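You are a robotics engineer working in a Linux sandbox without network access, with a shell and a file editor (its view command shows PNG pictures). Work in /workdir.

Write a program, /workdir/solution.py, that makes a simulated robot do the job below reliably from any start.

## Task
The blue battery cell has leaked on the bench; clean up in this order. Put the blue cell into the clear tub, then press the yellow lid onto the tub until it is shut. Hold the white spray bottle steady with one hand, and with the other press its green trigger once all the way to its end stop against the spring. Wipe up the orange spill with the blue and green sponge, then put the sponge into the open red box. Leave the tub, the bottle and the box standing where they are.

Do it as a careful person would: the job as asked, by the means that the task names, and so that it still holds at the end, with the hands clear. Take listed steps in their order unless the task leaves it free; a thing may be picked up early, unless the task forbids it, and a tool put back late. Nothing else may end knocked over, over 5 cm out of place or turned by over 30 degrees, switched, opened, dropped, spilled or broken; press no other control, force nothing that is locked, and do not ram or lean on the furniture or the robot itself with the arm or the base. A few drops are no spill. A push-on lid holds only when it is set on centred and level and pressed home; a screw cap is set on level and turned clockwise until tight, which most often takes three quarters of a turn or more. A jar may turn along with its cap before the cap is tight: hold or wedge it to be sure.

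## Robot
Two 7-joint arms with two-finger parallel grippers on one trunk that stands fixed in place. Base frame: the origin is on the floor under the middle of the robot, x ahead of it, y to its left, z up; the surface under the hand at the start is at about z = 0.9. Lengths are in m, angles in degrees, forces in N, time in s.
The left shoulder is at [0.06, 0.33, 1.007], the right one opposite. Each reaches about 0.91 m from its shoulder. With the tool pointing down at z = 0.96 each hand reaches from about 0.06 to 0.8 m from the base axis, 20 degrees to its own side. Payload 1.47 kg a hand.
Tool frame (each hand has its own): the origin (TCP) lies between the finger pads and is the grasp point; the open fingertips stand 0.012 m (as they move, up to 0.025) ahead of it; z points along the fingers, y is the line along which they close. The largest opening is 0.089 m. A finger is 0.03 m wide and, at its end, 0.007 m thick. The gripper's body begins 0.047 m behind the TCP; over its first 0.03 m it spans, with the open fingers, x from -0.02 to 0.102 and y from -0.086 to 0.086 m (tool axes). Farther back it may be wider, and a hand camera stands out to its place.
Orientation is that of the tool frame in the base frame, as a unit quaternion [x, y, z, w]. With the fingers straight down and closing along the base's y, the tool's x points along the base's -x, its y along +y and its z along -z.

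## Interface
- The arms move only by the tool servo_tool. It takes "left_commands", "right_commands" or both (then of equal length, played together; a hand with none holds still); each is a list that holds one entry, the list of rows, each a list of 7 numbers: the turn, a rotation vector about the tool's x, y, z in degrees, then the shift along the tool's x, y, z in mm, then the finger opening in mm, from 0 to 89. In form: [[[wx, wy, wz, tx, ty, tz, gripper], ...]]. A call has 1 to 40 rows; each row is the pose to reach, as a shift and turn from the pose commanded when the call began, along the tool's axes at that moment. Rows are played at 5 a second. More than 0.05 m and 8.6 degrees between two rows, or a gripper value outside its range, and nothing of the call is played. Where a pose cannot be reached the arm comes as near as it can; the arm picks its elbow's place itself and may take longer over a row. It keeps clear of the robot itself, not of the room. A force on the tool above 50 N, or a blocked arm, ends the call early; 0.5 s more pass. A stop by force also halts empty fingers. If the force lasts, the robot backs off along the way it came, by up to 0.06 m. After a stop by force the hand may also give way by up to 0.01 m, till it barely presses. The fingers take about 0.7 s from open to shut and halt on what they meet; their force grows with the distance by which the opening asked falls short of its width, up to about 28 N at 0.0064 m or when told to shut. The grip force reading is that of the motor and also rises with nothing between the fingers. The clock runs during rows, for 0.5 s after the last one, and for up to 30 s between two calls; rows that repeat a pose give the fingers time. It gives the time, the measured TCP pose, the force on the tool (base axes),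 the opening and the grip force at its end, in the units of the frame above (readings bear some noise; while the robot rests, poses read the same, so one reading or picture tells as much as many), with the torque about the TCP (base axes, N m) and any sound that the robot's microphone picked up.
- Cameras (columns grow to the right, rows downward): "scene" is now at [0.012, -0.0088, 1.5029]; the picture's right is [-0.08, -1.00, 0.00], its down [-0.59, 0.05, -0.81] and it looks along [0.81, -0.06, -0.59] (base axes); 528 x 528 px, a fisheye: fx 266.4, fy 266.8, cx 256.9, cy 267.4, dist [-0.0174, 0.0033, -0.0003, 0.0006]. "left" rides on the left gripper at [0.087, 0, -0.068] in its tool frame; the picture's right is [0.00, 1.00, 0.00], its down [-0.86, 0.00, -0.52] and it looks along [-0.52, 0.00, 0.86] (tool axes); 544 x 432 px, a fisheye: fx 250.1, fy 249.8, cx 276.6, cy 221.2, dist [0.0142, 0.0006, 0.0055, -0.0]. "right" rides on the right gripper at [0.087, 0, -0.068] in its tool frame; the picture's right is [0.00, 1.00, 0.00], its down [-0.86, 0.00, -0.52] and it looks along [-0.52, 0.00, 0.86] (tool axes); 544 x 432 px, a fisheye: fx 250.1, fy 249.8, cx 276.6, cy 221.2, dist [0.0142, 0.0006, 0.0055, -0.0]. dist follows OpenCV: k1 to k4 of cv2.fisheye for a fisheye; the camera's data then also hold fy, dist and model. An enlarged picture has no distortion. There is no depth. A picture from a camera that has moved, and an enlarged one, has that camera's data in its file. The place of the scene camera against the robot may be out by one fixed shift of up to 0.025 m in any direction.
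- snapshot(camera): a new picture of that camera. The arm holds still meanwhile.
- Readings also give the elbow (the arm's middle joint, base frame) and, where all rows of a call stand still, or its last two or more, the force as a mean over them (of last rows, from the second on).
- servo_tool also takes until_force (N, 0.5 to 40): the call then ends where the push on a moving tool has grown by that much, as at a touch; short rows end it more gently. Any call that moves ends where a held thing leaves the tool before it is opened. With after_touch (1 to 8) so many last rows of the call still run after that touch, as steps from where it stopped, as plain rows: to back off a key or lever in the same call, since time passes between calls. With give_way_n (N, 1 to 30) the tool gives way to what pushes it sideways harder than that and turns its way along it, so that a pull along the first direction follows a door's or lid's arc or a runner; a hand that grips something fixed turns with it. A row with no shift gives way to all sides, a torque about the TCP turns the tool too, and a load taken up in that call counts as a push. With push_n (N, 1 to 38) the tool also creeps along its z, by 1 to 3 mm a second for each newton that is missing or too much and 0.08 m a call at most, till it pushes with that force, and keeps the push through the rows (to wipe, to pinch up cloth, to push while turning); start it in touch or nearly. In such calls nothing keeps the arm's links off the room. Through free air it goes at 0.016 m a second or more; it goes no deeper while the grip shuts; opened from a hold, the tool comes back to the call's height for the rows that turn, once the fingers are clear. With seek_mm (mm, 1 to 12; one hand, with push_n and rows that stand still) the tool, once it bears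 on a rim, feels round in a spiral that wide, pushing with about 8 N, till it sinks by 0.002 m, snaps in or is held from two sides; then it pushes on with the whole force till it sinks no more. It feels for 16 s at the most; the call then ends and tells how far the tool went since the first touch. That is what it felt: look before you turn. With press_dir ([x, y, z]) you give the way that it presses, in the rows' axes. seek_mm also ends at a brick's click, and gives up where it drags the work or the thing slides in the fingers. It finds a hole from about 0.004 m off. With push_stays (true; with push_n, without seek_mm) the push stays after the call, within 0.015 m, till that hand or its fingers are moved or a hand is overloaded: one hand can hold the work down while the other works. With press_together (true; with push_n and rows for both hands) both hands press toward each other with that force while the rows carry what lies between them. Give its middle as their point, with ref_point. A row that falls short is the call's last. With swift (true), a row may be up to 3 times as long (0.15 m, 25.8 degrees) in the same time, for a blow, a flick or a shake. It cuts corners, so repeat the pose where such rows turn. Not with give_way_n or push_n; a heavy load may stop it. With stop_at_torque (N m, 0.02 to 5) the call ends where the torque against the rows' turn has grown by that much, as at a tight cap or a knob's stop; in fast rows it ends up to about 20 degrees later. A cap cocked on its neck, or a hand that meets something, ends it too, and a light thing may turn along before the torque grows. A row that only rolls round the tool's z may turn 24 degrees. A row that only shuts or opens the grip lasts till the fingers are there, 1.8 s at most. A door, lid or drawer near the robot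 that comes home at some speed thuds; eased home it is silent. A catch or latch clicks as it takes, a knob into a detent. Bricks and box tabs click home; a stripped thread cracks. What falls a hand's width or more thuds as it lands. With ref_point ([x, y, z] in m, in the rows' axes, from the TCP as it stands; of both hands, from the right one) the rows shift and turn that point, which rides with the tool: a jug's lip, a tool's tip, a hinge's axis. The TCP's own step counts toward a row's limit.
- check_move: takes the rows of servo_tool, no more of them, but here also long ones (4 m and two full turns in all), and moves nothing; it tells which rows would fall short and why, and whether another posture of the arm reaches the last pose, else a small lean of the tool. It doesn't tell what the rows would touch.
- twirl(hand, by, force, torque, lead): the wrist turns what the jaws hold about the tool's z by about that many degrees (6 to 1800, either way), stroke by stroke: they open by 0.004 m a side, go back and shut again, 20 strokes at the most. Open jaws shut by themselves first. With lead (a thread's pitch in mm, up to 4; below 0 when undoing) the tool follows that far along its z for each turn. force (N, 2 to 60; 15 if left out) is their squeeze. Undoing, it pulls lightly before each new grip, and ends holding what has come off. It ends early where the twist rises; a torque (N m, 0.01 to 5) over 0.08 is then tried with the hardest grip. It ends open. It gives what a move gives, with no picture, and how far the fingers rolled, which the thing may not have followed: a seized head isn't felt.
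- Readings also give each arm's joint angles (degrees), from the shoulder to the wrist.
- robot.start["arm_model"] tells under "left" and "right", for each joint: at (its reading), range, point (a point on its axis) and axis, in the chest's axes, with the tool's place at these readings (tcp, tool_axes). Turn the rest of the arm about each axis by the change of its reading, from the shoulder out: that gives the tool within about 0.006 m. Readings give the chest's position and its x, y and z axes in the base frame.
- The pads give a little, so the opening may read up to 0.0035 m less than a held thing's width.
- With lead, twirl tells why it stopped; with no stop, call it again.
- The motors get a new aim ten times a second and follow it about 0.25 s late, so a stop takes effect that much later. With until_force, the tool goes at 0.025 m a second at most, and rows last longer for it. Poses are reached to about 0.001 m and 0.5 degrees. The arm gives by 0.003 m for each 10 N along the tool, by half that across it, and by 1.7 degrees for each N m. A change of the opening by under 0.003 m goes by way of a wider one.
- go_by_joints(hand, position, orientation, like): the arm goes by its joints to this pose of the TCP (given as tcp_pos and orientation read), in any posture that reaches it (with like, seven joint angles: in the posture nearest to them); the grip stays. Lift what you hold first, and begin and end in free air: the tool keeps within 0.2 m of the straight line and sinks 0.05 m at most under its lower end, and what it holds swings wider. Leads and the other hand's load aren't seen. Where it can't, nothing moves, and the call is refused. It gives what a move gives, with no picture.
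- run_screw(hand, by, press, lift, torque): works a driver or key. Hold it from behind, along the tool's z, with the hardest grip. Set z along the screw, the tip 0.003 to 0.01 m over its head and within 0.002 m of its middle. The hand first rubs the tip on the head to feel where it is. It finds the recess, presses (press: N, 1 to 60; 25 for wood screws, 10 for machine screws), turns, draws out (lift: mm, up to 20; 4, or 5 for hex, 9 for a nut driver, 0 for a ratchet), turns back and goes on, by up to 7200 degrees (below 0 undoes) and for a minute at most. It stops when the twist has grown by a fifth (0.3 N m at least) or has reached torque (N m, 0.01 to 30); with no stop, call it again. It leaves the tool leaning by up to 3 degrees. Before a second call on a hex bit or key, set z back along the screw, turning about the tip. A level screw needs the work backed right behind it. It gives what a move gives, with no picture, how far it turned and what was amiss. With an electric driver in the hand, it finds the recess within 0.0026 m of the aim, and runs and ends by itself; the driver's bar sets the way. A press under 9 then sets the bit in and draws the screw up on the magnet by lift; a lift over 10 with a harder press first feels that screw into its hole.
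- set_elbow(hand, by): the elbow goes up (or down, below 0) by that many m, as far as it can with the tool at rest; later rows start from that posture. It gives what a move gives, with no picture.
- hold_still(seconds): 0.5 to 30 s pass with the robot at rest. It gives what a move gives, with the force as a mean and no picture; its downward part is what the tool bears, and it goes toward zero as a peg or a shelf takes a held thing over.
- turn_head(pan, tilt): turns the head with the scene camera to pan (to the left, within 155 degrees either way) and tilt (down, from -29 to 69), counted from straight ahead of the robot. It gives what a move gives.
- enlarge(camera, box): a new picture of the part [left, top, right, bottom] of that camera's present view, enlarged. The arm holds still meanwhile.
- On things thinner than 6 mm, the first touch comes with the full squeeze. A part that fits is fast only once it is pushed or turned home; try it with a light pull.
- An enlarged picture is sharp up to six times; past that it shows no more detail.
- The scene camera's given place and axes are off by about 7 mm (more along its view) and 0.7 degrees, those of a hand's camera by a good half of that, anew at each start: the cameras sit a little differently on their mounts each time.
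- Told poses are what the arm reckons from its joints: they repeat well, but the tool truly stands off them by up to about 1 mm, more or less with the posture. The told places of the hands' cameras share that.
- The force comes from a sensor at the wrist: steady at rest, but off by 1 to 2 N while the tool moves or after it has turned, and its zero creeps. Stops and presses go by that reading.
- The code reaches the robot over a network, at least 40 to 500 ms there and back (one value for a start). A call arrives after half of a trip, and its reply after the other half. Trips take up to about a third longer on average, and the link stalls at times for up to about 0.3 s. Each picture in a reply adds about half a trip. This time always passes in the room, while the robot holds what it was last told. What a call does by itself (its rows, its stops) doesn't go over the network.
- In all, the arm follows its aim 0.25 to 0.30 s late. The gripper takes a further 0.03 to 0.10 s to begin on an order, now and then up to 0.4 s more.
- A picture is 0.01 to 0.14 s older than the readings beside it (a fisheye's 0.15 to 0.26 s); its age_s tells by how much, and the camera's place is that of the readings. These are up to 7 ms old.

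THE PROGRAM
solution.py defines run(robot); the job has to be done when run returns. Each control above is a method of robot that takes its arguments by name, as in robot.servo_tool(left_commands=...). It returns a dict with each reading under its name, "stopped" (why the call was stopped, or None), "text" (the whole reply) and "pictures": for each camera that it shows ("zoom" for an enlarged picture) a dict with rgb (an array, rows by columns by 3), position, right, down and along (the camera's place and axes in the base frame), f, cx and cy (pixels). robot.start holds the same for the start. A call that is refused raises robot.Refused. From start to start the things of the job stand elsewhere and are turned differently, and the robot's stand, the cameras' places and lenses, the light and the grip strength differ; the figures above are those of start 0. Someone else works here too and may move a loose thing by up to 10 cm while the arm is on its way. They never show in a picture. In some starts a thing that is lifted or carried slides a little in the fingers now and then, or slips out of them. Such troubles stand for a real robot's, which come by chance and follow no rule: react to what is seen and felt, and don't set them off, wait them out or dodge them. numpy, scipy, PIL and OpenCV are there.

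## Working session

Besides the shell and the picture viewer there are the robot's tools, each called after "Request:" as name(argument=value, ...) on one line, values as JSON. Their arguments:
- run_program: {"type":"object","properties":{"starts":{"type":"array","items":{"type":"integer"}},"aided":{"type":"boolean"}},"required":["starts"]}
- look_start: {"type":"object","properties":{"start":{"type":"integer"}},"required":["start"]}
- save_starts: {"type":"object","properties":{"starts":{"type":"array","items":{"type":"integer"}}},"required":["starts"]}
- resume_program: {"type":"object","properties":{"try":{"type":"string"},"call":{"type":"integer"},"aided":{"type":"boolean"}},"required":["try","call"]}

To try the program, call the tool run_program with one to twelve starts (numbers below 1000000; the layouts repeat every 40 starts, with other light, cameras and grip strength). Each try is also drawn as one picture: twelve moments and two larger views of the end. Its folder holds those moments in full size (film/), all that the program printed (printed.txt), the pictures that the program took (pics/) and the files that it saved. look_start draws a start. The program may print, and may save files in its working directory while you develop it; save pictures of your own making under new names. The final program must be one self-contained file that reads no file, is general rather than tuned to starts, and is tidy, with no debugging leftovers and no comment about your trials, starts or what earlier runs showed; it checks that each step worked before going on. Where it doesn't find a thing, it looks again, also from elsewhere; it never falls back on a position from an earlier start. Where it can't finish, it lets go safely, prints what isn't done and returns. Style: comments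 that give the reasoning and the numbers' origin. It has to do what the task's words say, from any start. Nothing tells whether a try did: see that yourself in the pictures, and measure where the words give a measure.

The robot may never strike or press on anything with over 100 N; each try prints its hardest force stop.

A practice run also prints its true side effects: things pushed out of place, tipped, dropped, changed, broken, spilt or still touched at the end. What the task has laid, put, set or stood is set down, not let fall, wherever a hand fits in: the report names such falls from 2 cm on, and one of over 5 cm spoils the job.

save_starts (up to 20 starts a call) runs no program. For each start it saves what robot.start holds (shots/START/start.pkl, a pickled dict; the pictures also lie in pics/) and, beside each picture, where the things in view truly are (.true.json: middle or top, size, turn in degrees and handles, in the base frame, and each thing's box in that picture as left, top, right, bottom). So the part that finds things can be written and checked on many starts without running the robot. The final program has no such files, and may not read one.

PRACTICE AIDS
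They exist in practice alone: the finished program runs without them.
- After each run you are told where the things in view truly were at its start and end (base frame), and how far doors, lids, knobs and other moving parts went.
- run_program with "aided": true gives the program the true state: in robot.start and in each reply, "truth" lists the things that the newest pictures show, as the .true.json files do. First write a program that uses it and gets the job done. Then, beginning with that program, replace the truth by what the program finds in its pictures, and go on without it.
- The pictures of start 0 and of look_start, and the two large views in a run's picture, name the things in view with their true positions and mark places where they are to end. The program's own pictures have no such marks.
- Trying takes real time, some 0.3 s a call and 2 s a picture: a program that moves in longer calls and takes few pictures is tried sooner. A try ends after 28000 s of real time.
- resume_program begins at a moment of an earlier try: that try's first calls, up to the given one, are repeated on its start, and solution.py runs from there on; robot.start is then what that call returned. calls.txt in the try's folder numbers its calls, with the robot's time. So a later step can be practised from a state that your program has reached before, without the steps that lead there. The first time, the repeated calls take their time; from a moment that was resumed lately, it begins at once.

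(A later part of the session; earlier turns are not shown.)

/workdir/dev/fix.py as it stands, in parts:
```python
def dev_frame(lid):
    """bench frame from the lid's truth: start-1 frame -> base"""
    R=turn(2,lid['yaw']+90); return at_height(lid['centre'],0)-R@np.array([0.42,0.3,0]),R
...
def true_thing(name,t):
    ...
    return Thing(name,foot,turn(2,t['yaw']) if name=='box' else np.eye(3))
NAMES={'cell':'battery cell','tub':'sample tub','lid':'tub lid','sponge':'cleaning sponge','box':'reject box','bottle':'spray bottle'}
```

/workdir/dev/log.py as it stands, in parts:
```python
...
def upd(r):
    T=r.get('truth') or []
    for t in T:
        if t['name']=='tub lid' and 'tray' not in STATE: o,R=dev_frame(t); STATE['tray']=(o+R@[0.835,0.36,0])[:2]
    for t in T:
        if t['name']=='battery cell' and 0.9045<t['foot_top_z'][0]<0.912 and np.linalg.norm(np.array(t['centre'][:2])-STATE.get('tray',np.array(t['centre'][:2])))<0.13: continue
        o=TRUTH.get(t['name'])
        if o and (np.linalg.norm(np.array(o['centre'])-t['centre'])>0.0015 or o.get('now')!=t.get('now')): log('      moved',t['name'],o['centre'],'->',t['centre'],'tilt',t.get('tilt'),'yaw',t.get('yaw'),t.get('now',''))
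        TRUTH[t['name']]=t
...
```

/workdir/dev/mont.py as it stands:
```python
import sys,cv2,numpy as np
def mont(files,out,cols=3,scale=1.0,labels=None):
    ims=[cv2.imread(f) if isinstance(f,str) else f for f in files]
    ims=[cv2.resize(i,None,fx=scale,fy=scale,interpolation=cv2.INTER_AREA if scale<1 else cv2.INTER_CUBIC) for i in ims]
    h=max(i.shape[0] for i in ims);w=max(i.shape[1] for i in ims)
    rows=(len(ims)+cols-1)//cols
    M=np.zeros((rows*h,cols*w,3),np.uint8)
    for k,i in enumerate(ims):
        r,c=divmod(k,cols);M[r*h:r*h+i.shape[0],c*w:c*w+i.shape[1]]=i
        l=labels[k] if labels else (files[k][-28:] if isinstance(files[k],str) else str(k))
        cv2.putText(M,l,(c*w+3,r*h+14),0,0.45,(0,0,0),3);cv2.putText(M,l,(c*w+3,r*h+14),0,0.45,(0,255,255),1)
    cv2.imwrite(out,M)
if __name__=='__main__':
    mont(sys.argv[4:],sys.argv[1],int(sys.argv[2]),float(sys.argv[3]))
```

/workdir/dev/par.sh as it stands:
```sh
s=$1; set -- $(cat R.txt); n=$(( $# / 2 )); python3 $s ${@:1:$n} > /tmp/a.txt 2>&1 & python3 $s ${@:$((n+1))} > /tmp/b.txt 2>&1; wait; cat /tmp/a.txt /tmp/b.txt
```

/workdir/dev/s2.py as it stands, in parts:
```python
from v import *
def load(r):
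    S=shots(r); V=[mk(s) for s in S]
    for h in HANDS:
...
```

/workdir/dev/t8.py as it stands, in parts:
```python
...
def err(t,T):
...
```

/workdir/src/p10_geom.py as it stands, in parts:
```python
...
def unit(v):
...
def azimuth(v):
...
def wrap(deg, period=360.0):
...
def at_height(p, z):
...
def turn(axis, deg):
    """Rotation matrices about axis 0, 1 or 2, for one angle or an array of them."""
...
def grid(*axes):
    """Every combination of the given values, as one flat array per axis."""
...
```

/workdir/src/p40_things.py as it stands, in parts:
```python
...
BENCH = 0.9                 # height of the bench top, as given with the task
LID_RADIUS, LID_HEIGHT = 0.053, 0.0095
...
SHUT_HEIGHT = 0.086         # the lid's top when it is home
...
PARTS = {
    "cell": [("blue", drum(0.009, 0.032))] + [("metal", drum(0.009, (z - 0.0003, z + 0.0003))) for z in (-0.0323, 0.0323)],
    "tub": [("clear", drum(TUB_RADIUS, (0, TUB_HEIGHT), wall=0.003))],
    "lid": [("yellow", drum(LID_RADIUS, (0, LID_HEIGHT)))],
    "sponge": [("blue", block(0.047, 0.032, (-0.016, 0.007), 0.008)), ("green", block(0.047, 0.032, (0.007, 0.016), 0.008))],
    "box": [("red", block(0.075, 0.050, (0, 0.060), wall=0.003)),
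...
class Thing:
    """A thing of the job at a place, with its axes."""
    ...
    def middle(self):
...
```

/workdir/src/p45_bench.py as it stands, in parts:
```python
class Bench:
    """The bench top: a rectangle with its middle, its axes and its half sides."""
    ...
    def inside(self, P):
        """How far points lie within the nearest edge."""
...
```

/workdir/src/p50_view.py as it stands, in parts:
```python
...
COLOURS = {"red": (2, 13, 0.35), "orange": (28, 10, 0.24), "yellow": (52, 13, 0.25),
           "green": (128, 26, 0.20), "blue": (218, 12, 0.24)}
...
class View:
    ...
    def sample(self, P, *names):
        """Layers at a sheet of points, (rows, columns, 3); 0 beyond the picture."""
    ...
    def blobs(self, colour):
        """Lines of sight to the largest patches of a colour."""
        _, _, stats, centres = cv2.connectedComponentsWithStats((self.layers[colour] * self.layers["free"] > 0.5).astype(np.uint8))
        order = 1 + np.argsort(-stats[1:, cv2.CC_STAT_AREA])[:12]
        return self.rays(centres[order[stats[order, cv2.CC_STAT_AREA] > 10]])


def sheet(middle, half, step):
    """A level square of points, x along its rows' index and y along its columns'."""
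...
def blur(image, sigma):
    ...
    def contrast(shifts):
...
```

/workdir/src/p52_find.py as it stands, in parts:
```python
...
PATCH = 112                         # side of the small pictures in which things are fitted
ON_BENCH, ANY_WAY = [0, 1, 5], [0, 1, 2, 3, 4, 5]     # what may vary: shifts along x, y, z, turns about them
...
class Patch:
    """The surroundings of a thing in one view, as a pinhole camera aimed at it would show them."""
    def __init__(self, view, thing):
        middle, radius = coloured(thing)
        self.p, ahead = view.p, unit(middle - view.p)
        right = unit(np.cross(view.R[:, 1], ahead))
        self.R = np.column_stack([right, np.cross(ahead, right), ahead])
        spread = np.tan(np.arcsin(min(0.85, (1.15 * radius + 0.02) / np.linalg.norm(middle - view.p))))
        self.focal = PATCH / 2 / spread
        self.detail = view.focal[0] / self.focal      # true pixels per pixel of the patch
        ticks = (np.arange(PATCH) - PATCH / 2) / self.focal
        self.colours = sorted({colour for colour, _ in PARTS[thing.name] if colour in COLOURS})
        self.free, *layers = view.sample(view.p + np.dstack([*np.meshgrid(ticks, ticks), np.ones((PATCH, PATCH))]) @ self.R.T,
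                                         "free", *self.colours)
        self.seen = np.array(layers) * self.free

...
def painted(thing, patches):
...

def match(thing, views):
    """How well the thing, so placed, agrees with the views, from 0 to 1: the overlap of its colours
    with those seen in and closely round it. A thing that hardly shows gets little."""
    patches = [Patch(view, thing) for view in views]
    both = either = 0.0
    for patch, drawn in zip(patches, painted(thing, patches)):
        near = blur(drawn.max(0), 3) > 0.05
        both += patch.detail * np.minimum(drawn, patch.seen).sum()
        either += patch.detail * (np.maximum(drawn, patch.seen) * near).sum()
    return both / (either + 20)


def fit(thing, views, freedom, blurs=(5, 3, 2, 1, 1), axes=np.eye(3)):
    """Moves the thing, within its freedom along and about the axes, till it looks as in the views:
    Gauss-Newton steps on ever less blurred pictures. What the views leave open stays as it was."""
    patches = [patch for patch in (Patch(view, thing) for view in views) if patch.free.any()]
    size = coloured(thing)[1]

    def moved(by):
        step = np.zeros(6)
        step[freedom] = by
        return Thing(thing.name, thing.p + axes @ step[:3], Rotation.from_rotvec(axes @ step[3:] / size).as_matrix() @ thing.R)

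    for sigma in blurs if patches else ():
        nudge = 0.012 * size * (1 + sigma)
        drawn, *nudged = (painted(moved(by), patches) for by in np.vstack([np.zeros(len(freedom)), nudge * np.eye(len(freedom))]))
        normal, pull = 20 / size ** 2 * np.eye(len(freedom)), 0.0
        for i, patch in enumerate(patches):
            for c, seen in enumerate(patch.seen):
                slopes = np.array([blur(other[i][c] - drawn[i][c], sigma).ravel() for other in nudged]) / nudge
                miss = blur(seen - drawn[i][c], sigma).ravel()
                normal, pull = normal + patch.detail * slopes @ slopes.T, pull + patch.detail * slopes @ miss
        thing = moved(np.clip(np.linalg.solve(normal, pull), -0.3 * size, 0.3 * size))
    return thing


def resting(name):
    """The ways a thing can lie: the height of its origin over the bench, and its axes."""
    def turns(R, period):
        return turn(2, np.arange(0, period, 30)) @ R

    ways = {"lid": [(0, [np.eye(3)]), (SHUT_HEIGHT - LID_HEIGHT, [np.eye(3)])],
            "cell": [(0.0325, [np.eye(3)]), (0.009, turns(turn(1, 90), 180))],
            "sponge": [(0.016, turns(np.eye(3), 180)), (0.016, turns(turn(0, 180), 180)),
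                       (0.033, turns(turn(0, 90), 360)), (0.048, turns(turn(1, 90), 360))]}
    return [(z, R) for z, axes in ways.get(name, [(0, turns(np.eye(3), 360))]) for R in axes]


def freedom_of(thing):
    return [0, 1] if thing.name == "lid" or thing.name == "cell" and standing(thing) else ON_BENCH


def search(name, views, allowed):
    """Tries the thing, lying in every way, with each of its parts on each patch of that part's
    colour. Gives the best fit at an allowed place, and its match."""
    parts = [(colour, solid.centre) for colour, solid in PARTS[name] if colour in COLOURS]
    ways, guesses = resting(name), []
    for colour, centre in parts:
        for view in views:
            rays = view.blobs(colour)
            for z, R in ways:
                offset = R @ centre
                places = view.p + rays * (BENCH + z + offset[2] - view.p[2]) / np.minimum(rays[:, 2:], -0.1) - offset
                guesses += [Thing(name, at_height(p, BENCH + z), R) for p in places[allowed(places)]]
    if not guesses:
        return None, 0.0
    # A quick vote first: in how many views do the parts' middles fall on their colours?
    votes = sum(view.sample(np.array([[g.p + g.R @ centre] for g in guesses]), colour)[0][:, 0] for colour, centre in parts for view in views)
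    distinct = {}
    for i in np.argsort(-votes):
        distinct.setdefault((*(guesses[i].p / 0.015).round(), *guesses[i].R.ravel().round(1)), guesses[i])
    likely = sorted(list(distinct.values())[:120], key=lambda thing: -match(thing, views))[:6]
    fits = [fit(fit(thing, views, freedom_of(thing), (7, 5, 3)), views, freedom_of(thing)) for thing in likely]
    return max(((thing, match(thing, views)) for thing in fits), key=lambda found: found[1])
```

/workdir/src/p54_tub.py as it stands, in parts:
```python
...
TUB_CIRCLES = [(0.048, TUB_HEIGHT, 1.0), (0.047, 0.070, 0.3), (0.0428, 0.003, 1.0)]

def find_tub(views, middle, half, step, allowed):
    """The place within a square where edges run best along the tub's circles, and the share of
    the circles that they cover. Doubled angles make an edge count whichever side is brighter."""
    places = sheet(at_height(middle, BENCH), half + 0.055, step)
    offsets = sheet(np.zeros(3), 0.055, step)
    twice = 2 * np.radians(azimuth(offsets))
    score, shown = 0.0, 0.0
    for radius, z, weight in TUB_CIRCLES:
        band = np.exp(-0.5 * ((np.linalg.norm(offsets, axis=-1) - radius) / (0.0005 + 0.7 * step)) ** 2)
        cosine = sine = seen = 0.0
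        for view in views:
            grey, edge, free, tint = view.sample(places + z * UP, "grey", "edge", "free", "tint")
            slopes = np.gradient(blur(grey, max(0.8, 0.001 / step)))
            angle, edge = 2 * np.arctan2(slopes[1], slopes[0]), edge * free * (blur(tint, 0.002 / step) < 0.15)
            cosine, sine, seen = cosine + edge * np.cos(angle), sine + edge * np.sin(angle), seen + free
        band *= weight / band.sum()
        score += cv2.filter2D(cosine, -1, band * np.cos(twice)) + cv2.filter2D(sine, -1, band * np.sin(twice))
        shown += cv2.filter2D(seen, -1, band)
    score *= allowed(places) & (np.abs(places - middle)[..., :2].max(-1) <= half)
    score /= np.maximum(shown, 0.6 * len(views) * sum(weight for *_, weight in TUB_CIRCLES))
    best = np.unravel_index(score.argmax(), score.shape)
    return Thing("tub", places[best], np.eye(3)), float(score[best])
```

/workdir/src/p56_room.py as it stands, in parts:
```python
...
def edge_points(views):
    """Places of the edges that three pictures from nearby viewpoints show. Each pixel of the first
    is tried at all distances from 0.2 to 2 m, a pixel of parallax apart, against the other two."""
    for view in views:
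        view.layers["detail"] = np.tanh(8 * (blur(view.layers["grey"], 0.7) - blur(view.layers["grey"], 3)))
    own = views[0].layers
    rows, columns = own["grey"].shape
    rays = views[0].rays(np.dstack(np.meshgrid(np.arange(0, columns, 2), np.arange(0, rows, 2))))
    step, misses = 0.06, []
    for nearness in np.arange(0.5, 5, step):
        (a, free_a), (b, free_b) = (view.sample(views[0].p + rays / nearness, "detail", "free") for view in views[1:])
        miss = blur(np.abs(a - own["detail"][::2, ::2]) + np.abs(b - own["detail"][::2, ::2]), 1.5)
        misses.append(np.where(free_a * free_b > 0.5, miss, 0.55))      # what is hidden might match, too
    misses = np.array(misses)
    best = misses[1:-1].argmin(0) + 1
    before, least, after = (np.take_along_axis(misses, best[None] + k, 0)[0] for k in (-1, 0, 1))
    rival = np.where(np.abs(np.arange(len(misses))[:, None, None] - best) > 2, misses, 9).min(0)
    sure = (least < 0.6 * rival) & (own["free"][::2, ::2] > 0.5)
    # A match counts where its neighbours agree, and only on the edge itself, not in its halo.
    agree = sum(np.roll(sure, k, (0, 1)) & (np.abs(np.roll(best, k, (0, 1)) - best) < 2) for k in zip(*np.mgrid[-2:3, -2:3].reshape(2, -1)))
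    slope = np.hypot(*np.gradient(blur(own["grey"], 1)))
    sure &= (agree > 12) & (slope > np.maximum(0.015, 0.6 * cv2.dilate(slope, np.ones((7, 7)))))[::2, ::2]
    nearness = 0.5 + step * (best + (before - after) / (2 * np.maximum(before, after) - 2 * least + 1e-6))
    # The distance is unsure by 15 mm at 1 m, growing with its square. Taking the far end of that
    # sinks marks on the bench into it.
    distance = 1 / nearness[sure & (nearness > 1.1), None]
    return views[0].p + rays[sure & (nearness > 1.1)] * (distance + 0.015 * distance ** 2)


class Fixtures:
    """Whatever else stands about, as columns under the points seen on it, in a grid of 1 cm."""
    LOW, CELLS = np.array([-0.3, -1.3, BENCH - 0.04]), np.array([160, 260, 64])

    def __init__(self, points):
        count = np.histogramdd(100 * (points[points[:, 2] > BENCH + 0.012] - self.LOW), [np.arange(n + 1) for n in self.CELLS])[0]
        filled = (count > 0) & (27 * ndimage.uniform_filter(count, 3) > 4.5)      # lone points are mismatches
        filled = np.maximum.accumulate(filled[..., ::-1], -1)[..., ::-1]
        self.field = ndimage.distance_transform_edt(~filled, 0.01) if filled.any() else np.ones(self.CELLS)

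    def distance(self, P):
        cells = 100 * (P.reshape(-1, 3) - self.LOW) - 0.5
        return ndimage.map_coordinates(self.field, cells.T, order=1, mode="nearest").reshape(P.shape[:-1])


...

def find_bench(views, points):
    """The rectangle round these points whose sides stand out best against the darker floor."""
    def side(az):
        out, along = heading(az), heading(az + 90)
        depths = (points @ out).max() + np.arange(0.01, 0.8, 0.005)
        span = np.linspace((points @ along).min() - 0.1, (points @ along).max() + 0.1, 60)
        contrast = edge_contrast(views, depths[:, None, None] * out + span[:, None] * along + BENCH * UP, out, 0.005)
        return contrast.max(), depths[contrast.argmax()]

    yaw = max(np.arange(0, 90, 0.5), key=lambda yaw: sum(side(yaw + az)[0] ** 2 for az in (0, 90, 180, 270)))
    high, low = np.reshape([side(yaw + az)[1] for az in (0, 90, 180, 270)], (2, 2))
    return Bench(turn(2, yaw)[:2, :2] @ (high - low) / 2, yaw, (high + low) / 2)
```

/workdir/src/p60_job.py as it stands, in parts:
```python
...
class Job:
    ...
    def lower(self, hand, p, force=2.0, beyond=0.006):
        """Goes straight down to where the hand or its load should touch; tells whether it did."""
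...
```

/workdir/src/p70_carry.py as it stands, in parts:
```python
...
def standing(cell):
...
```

View /tmp/m.png

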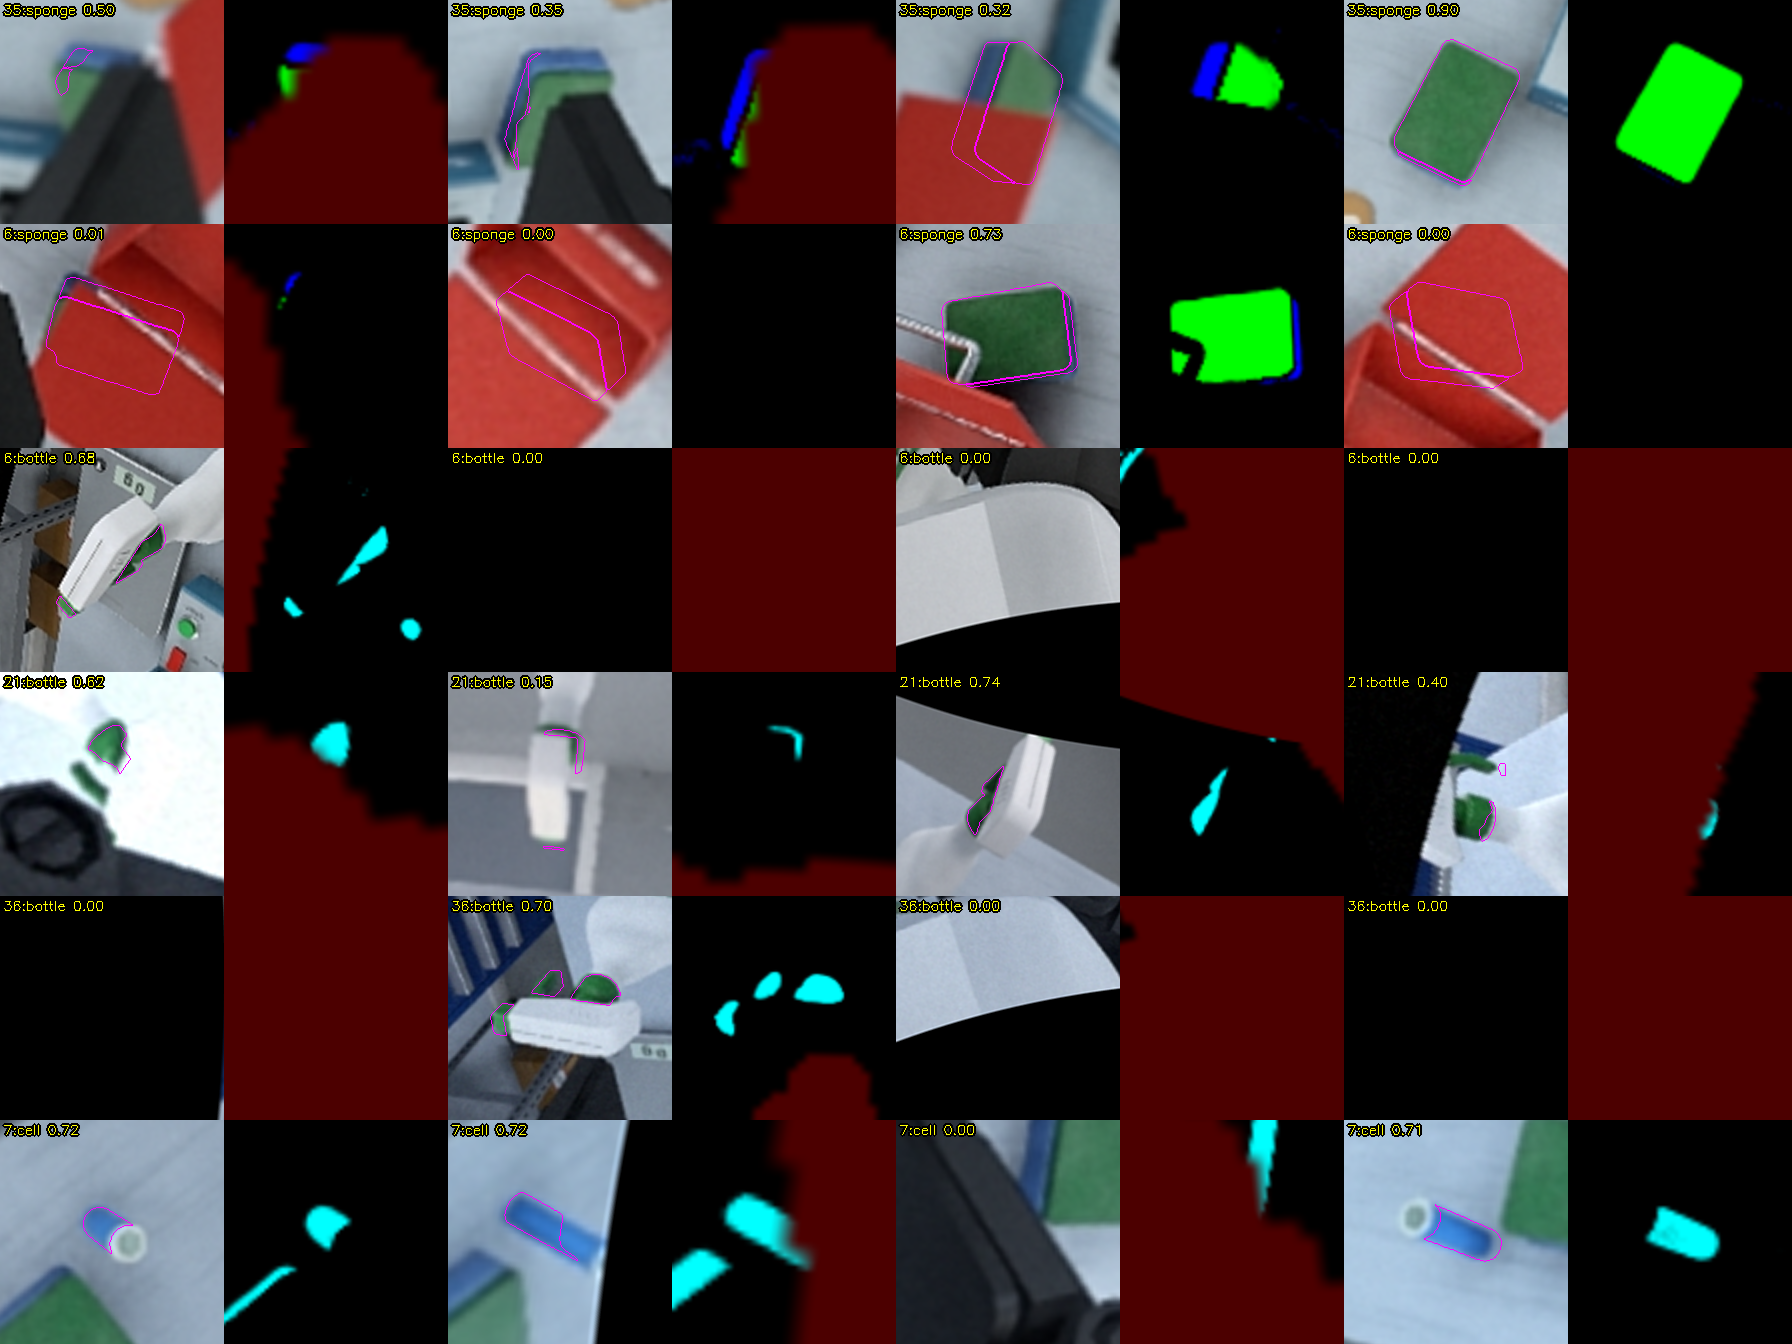

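```bash
cd /workdir; python3 - <<'E'
f='src/p52_find.py'; s=open(f).read()
s=s.replace('''        self.free, *layers = view.sample(view.p + np.dstack([*np.meshgrid(ticks, ticks), np.ones((PATCH, PATCH))]) @ self.R.T,
                                         "free", *self.colours)
''','''        self.free, red, *layers = view.sample(view.p + np.dstack([*np.meshgrid(ticks, ticks), np.ones((PATCH, PATCH))]) @ self.R.T,
                                              "free", "red", *self.colours)
        if thing.name != "box":      # its open lid may hide the thing
            self.free *= 1 - cv2.dilate(red, np.ones((3, 3)))
''')
a=s.index("def match("); b=s.index("def fit(")
s=s[:a]+'''def patches_of(thing, views):
    """Patches of the views that have the thing within their 62 degrees, or nearly."""
    return [Patch(view, thing) for view in views if unit(thing.middle() - view.p) @ view.R[:, 2] > 0.4]


def match(thing, views):
    """How well the thing, so placed, agrees with the views, from 0 to 1: the overlap of its colours
    with those seen in and closely round it. A thing that hardly shows gets little."""
    patches = patches_of(thing, views)
    both = either = 0.0
    for patch, drawn in zip(patches, painted(thing, patches)):
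        near = blur(drawn.max(0), 3) > 0.05
        both += patch.detail * np.minimum(drawn, patch.seen).sum()
        either += patch.detail * (np.maximum(drawn, patch.seen) * near).sum()
    return both / (either + 20 * len(views) ** 0.5)


'''+s[b:]
s=s.replace("patches = [patch for patch in (Patch(view, thing) for view in views) if patch.free.any()]","patches = [patch for patch in patches_of(thing, views) if patch.free.any()]")
a=s.index("def resting(")
s=s[:a]+'''def resting(name):
    """The ways a thing can lie: the height of its origin over the bench, its axes, and how likely
    that way is. The first is the usual one."""
    def turns(R, period):
        return turn(2, np.arange(0, period, 30)) @ R

    ways = {"lid": [(0, [np.eye(3)]), (SHUT_HEIGHT - LID_HEIGHT, [np.eye(3)])],
            "cell": [(0.0325, [np.eye(3)]), (0.009, turns(turn(1, 90), 180))],
            "sponge": [(0.016, turns(np.eye(3), 180)), (0.016, turns(turn(0, 180), 180)),
                       (0.033, turns(turn(0, 90), 360)), (0.048, turns(turn(1, 90), 360))]}
    return [(z, R, 0.9 if i else 1.0) for i, (z, axes) in enumerate(ways.get(name, [(0, turns(np.eye(3), 360))])) for R in axes]


def freedom_of(thing):
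    return [0, 1] if thing.name == "lid" or thing.name == "cell" and standing(thing) else ON_BENCH


def search(name, views, prior):
    """Tries the thing, lying in every way, with each of its parts on each patch of that part's
    colour. prior(places) tells how likely places are. Gives the best fit and its match."""
    colours, centres = zip(*[(colour, solid.centre) for colour, solid in PARTS[name] if colour in COLOURS])
    z, axes, usual = (np.array(column) for column in zip(*resting(name)))
    offsets = np.array(centres) @ np.swapaxes(axes, 1, 2)
    guesses = {}
    for view in views:
        for colour in set(colours):
            way, part = (index.astype(int) for index in grid(range(len(z)), np.nonzero(np.array(colours) == colour)[0]))
            for ray in view.blobs(colour):
                places = view.p + ray * ((BENCH + z[way] + offsets[way, part, 2] - view.p[2]) / ray[2])[:, None] - offsets[way, part]
                weight = prior(places) * usual[way]
                # A quick vote first: in how many views do the parts' middles fall on their colours?
                votes = weight * sum(other.sample((places + offsets[way, k])[None], colours[k])[0][0]
                                     for k in range(len(colours)) for other in views)
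                for i in np.argsort(-votes)[:16]:
                    if votes[i] > 0:
                        guesses.setdefault((*(places[i] / 0.012).round(), way[i]), (Thing(name, places[i], axes[way[i]]), weight[i]))
    for keep, blurs in ((8, (7, 5, 3)), (3, (5, 3, 2, 1, 1)), (1, ())):
        likely = sorted(guesses.values(), key=lambda guess: -match(guess[0], views) * guess[1])[:keep]
        guesses = {i: (fit(thing, views, freedom_of(thing), blurs), weight) for i, (thing, weight) in enumerate(likely)}
    return (guesses[0][0], match(guesses[0][0], views)) if guesses else (None, 0.0)
'''
open(f,'w').write(s)
f='src/p50_view.py'; s=open(f).read()
s=s.replace('''"""Lines of sight to the largest patches of a colour."""''','''"""Downward lines of sight to the largest patches of a colour."""''')
s=s.replace('''        order = 1 + np.argsort(-stats[1:, cv2.CC_STAT_AREA])[:12]
        return self.rays(centres[order[stats[order, cv2.CC_STAT_AREA] > 10]])''','''        order = 1 + np.argsort(-stats[1:, cv2.CC_STAT_AREA])[:25]
        rays = self.rays(centres[order[stats[order, cv2.CC_STAT_AREA] > 10]])
        return rays[rays[:, 2] < -0.1]''')
open(f,'w').write(s)
f='src/p54_tub.py'; s=open(f).read()
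s=s.replace("step, allowed):","step, prior):").replace('''    score *= allowed(places) & (np.abs(places - middle)[..., :2].max(-1) <= half)
''','').replace("score.argmax(), score.shape","(score * prior(places) * (np.abs(places - middle)[..., :2].max(-1) <= half)).argmax(), score.shape")
open(f,'w').write(s)
f='src/p56_room.py'; s=open(f).read()
a=s.index("    # The distance is unsure"); b=s.index("class Fixtures")
s=s[:a]+'''    # The distance is unsure by 15 mm at 1 m, growing with its square. Taking the far end of that
    # sinks marks on the bench into it.
    distance = 1 / nearness[sure, None]
    points = views[0].p + rays[sure] * (distance + 0.015 * distance ** 2)
    down = rays[sure][points[:, 2] < BENCH - 0.12]
    return points[distance[:, 0] < 0.9], views[0].p + down * (BENCH - views[0].p[2]) / down[:, 2:]


'''+s[b:]
s=s.replace('''against the other two."""''','''against the other two.
    Also gives the places where lines of sight pass through the bench's plane to something lower."""''')
s=s.replace('''def find_bench(views, points):
    """The rectangle round these points whose sides stand out best against the darker floor."""''','''def find_bench(views, points, gaps):
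    """The rectangle round the points, and short of the gaps, whose sides stand out best against the darker floor."""''')
s=s.replace('''        return contrast.max()''','''        contrast -= 0.003 * np.searchsorted(np.sort(gaps[(gaps @ along > span[0]) & (gaps @ along < span[-1]) & (gaps @ out > depths[0])] @ out), depths)
        return contrast.max()''')
s+='''

def find_spill(views, middle, half, step):
    """The points of a square on the bench that are orange in most of the views that show them.
    Gaps of 12 mm are filled, since a glare may lie on the liquid."""
    places = sheet(at_height(middle, BENCH), half, step)
    orange, free = np.swapaxes([view.sample(places, "orange", "free") for view in views], 0, 1)
    wet = (orange * free).sum(0) > 0.45 * np.maximum(free.sum(0), 0.5 * len(views))
    return places, ndimage.binary_fill_holes(wet | ndimage.binary_closing(wet, iterations=round(0.006 / step)))
'''
open(f,'w').write(s)
E
cd dev; cat > s4.py <<'E'
from s2 import *
from t8 import err
for r in sys.argv[1:]:
    S,V=load(r); W=V[::3]; T=S[-1]['truth']
    if 'tub lid' not in T: T['tub lid']={'centre':[*{'0':(0.88,-0.2),'21':(0.83,-0.25)}[r[9:]],0.905],'yaw':90,'foot_top_z':[0.9,0.91]}
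    out=[]; F={}; t0=time.time()
    P,G=(np.vstack(c) for c in zip(*[edge_points(V[k:k+3]) for k in range(0,12,3)]))
    pl,wet=find_spill(W,np.array([0.4,0,0]),0.8,0.004); lab,n=ndimage.label(wet); sz=np.bincount(lab.ravel())[1:]; sp=pl[lab==1+sz.argmax()].mean(0); o,R=dev_frame(T['tub lid'])
    out.append(f'spill {((sp-o)@R)[:2].round(3)} {np.sort(sz)[::-1][:3]}')
    near=lambda p:1/(1+((p-sp)[...,:2]**2).sum(-1)/0.8**2); prior=near
    for k in ('lid','box','sponge','cell','bottle','tub'):
        if k=='sponge':
            B=find_bench(W,np.array([sp]+[t.p for t in F.values()]),G); prior=lambda p:near(p)*(B.inside(p)>-0.01)
        t1=time.time()
        t,q=search(k,W,prior) if k!='tub' else find_tub(W,np.array([0.4,0,0]),0.8,0.003,prior)
        F[k]=t; out.append(f"{k} {err(t,true_thing(k,T[NAMES[k]]))} q{q:.2f} {time.time()-t1:.0f}s" if t else k+' none')
    C=(B.p+(np.array([[1,1,0],[-1,1,0],[-1,-1,0],[1,-1,0]])*[*B.half,0])@B.R.T-o)@R
    print(r[9:],' | '.join(out),f'{time.time()-t0:.0f}s\n    bench yaw {wrap(azimuth(B.R[:,0])-azimuth(R[:,0]),90):.1f}',np.round(1000*(np.sort(C[:,:2],0).reshape(2,2,2).mean(1).T.ravel()-[.3,1.1,-.55,.85])),flush=True)
E
sh par.sh s4.py
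```

```text
0 spill [ 1.21  -0.578] [742 239   5] | lid   1,  2 q0.90 0s | box  -1,  0   -1d q0.86 1s | sponge   1,  2    2d q0.73 3s | cell   1,  2 q0.75 1s | bottle   2,  3   -1d q0.62 3s | tub -293,697 q0.22 1s 16s
    bench yaw -3.5 [  83.  145.  -12. -568.]
1 spill [ 0.514 -0.003] [242 179  35] | lid   2,  0 q0.91 0s | box   5,  2    1d q0.81 2s | sponge   4, -1    1d q0.79 3s | cell   3, -2 q0.74 1s | bottle   2,  1    2d q0.66 2s | tub   2,  2 q0.32 1s 16s
    bench yaw 0.0 [ 2.  3.  7. 10.]
10 spill [ 0.51  -0.002] [248   1   1] | lid  -3, -1 q0.73 0s | box   3,  1   -1d q0.91 1s | sponge   1, -0   -0d q0.72 3s | cell   2, -2 q0.44 1s | bottle   1,  1    2d q0.62 2s | tub  -4,  0 q0.28 1s 17s
    bench yaw 0.0 [-3. -2.  8.  4.]
21 spill [ 1.006 -0.631] [655 544 241] | lid  64,1361 z77 q0.65 0s | box  -1, -1    1d q0.89 1s | sponge -48,726   84d q0.58 1s | cell -89,853 z-23 q0.59 0s | bottle -505,437   88d q0.51 1s | tub -499,778 q0.16 1s 12s
    bench yaw -35.0 [ -65.   54. -823. -912.]
28 spill [ 0.99  -0.618] [1048  240    3] | lid  -0,  0 q0.89 0s | box   6,  4   -1d q0.89 2s | sponge   2,  0    0d q0.82 3s | cell   2,  0 q0.71 1s | bottle 468,-214   17d q0.37 2s | tub 219,-883 q0.16 1s 17s
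    bench yaw -0.5 [108. -94. -75.   8.]
31 spill [ 0.512 -0.002] [232 142 140] | lid   2,  1 q0.89 0s | box   3, -1    2d q0.78 1s | sponge   0,  0    1d q0.80 3s | cell   2, -5 q0.73 1s | bottle   2, -4   -2d q0.54 2s | tub   1, -2 q0.32 0s 16s
    bench yaw -1.0 [-1. -5.  5.  6.]
35 spill [ 0.51  -0.003] [220 164  80] | lid  -0,  2 q0.90 0s | box   1, -0    0d q0.87 1s | sponge   1,  3    1d q0.82 3s | cell   2,  1 q0.62 1s | bottle  -2, -2    4d q0.68 2s | tub  -3,  1 q0.30 1s 16s
    bench yaw -0.5 [-2. -4.  6.  9.]
36 spill [ 1.021 -0.647] [647 235  23] | lid  12,-1526 q0.70 0s | box   2,  3    1d q0.87 1s | sponge   1, -0    2d q0.83 3s | cell  65,-842 z-23 q0.57 1s | bottle 561,-209 -142d q0.47 2s | tub 257,-1049 q0.17 1s 15s
    bench yaw 1.0 [ 110.  -72. -681. -601.]
5 spill [ 0.947 -0.58 ] [646 238  10] | lid -48,-1369 z77 q0.78 0s | box   5,  1    1d q0.81 2s | sponge   2,  2    1d q0.74 3s | cell -28,-829 q0.59 1s | bottle  -0, -1    3d q0.69 2s | tub  57,-591 q0.20 1s 17s
    bench yaw 0.0 [  62. -143. -554.   25.]
6 spill [ 0.514 -0.002] [251 208] | lid   1, -1 q0.91 0s | box   3, -2    0d q0.91 1s | sponge   1, -1    0d q0.78 3s | cell   0, -1 q0.48 1s | bottle  -0, -1   -0d q0.63 2s | tub  -1, -3 q0.35 1s 14s
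    bench yaw 0.5 [ 3.  3.  5. 13.]
7 spill [ 0.832 -0.588] [1275  501  237] | lid  -2,  1 q0.93 0s | box   0,  1   -1d q0.82 1s | sponge  -1,  1    0d q0.82 2s | cell 567,-382 q0.57 1s | bottle 332,-59    0d q0.53 1s | tub 540,-646 q0.20 1s 15s
    bench yaw 0.0 [ 109. -258.  -48.   17.]
8 spill [0.512 0.001] [224 145  51] | lid   0,  0 q0.93 0s | box   2, -1    1d q0.89 2s | sponge   3,  2   -1d q0.81 3s | cell  -1,  0 q0.74 1s | bottle   1,  0   -0d q0.61 2s | tub  -3,  1 q0.40 0s 15s
    bench yaw 0.0 [ 0.  4. 11. 10.]
```

```bash
cd /workdir/dev; python3 - <<'E'
s=open('s4.py').read()
a=s.index("    pl,wet="); b=s.index("        t1=time")
s=s[:a]+'''    o,R=dev_frame(T['tub lid']); prior=within_reach
    for k in ('box','lid','sponge','cell','bottle','tub'):
        if k=='lid': sp=F['box'].p; near=lambda p:1/(1+((p-sp)[...,:2]**2).sum(-1)/0.8**2); prior=near
        if k=='cell':
            B=find_bench(W,np.array([t.p for t in F.values()]),G); prior=lambda p:near(p)*(B.inside(p)>-0.01)
            pl,wet=find_spill(W,np.array([0.4,0,0]),0.8,0.004); lab,n=ndimage.label(wet&(B.inside(pl)>0)); sz=np.bincount(lab.ravel())[1:]; sp=pl[lab==1+sz.argmax()].mean(0)
            out.append(f'spill {((sp-o)@R)[:2].round(3)} {np.sort(sz)[::-1][:3]}')
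'''+s[b:]
s=s.replace(" {time.time()-t1:.0f}s\" if","\" if")
open('s4.py','w').write(s)
E
sh par.sh s4.py
```

```text
0 box  -1,  0   -1d q0.86 | lid   1,  2 q0.90 | sponge   1,  2    2d q0.73 | spill [ 0.51  -0.002] [239   5   2] | cell   1,  2 q0.75 | bottle   2,  3   -2d q0.63 | tub   1,  1 q0.43 17s
    bench yaw 0.5 [-0. -1. 12.  5.]
1 box   5,  2    1d q0.81 | lid   2,  0 q0.91 | sponge   3, -1    1d q0.79 | spill [ 0.514 -0.003] [242] | cell   3, -2 q0.74 | bottle   2,  1    2d q0.66 | tub   2,  2 q0.32 17s
    bench yaw -0.5 [1. 3. 8. 8.]
10 box   2, -0   -0d q0.91 | lid  -3, -1 q0.73 | sponge   1, -0    0d q0.72 | spill [ 0.51  -0.002] [248   1   1] | cell   2, -2 q0.44 | bottle   1,  1    2d q0.62 | tub  -4,  0 q0.28 16s
    bench yaw 0.0 [ -3. 222.  10.   4.]
21 box  -1, -1    1d q0.89 | lid   2,  1 q0.72 | sponge   1,  1    2d q0.78 | spill [ 0.511 -0.002] [241   5   1] | cell   2,  0 q0.72 | bottle   4, -0   -2d q0.58 | tub  -1, -2 q0.36 17s
    bench yaw 0.5 [-1.  5.  9. 12.]
28 box   6,  4   -1d q0.89 | lid  -0,  0 q0.89 | sponge   2,  0    0d q0.82 | spill [ 0.51  -0.002] [240   3   2] | cell   2,  0 q0.71 | bottle   0, -2    1d q0.70 | tub  -3, -1 q0.32 17s
    bench yaw 0.0 [ -0. 243.   8.   5.]
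31 box   3, -1    2d q0.78 | lid   2,  1 q0.89 | sponge   0,  0    1d q0.80 | spill [ 0.512 -0.002] [232] | cell   2, -5 q0.73 | bottle   2, -4   -2d q0.54 | tub   1, -2 q0.32 16s
    bench yaw -1.0 [-1. -5.  6.  6.]
35 box   1,  0    1d q0.87 | lid  -0,  2 q0.90 | sponge   1,  3    1d q0.82 | spill [ 0.51  -0.003] [220  18   1] | cell   2,  1 q0.62 | bottle  -2, -2    4d q0.68 | tub  -3,  1 q0.30 16s
    bench yaw 0.0 [-0.  1.  8. 12.]
36 box   2,  2    1d q0.88 | lid   1,  2 q0.93 | sponge   1, -0    2d q0.83 | spill [ 0.513 -0.001] [235   2   2] | cell   2,  1 q0.76 | bottle  -1, -3    1d q0.68 | tub   2,  1 q0.37 18s
    bench yaw 0.0 [ 1.  0. 10. 12.]
5 box   5,  1    1d q0.81 | lid   1,  3 q0.86 | sponge   2,  2    1d q0.74 | spill [ 0.513 -0.003] [238  14   4] | cell   2,  0 q0.64 | bottle  -0, -1    3d q0.69 | tub   3,  6 q0.35 18s
    bench yaw -0.5 [-0.  4.  9. 25.]
6 box   3, -2    0d q0.91 | lid   1, -1 q0.91 | sponge   1, -1    0d q0.78 | spill [ 0.514 -0.002] [251] | cell   0, -1 q0.48 | bottle  -0, -1   -0d q0.63 | tub  -1, -3 q0.35 15s
    bench yaw 0.5 [ 3.  4.  6. 13.]
7 box   0,  1   -0d q0.82 | lid  -2,  1 q0.93 | sponge  -1,  1    0d q0.82 | spill [ 0.51 -0.  ] [237   1   1] | cell   0, -1 q0.74 | bottle   0, -2    0d q0.67 | tub 117,-529 q0.18 16s
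    bench yaw 0.0 [-3. -6. 10. 17.]
8 box   2, -1    1d q0.89 | lid   0,  0 q0.93 | sponge   3,  2   -1d q0.81 | spill [0.512 0.001] [224  10   1] | cell  -1,  0 q0.74 | bottle   1,  0   -0d q0.61 | tub  -3,  1 q0.40 15s
    bench yaw -0.5 [-1.  4.  9.  8.]
```

```bash
cd /workdir/dev; cat > s6.py <<'E'
from s2 import *
import v as vv
src=open('/workdir/src/p54_tub.py').read()
def variant(a,b):
    g=dict(vv.__dict__); s=src
    for x,y in zip(a,b): assert x in s,x; s=s.replace(x,y)
    exec(s,g); return g['find_tub']
A=["            slopes =","np.maximum(shown, 0.6 * len(views) * sum(weight for *_, weight in TUB_CIRCLES))"]
FT=[find_tub,variant(A,["            free = free * np.minimum(1, 0.25 / ((places - view.p) ** 2).sum(-1)).astype(np.float32)\n            slopes =","(shown + 0.5)"]),
 variant(A,["            free = free * np.minimum(1, 0.25 / ((places - view.p) ** 2).sum(-1)).astype(np.float32)**2\n            slopes =","(shown + 0.5)"])]
for r in sys.argv[1:]:
    S,V=load(r); T=S[-1]['truth']; out=[]
    if 'tub lid' not in T: T['tub lid']={'centre':[*{'0':(0.88,-0.2),'21':(0.83,-0.25)}[r[9:]],0.905],'yaw':90,'foot_top_z':[0.9,0.91]}
    o,R=dev_frame(T['tub lid']); B=Bench(o+R@np.array([0.7,0.15,0]),azimuth(R[:,0]),(0.4,0.7)); t=true_thing('tub',T['sample tub'])
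    for W in (V[::3],V):
      for f in FT:
        a,qa=f(W,t.p,0.006,0.003,lambda p:1); b,qb=f(W,np.array([0.4,0.1,0]),0.9,0.003,lambda p:(B.inside(p)>0.02)*(np.linalg.norm(p-t.p,axis=-1)>0.05))
        out.append(f'{qa:.2f}/{qb:.2f}')
    print(r[9:],*out,flush=True)
E
sh par.sh s6.py
```

```text
0 0.43/0.22 0.45/0.24 0.50/0.25 0.42/0.25 0.46/0.23 0.50/0.24
1 0.32/0.20 0.31/0.19 0.33/0.21 0.33/0.19 0.34/0.20 0.36/0.23
10 0.28/0.20 0.27/0.21 0.28/0.19 0.28/0.20 0.30/0.23 0.33/0.21
21 0.36/0.20 0.33/0.19 0.32/0.21 0.33/0.18 0.34/0.19 0.37/0.20
28 0.32/0.19 0.33/0.20 0.35/0.22 0.34/0.19 0.35/0.21 0.37/0.23
31 0.33/0.21 0.35/0.19 0.38/0.17 0.34/0.21 0.39/0.21 0.43/0.21
35 0.30/0.23 0.31/0.22 0.32/0.25 0.31/0.23 0.32/0.22 0.34/0.24
36 0.37/0.19 0.38/0.19 0.41/0.21 0.39/0.18 0.43/0.19 0.46/0.21
5 0.35/0.25 0.34/0.19 0.35/0.19 0.36/0.23 0.39/0.20 0.41/0.22
6 0.35/0.25 0.32/0.23 0.31/0.22 0.34/0.25 0.35/0.24 0.35/0.24
7 0.51/0.25 0.47/0.18 0.46/0.19 0.49/0.22 0.49/0.22 0.49/0.23
8 0.40/0.24 0.39/0.20 0.40/0.18 0.41/0.24 0.43/0.20 0.45/0.20
```

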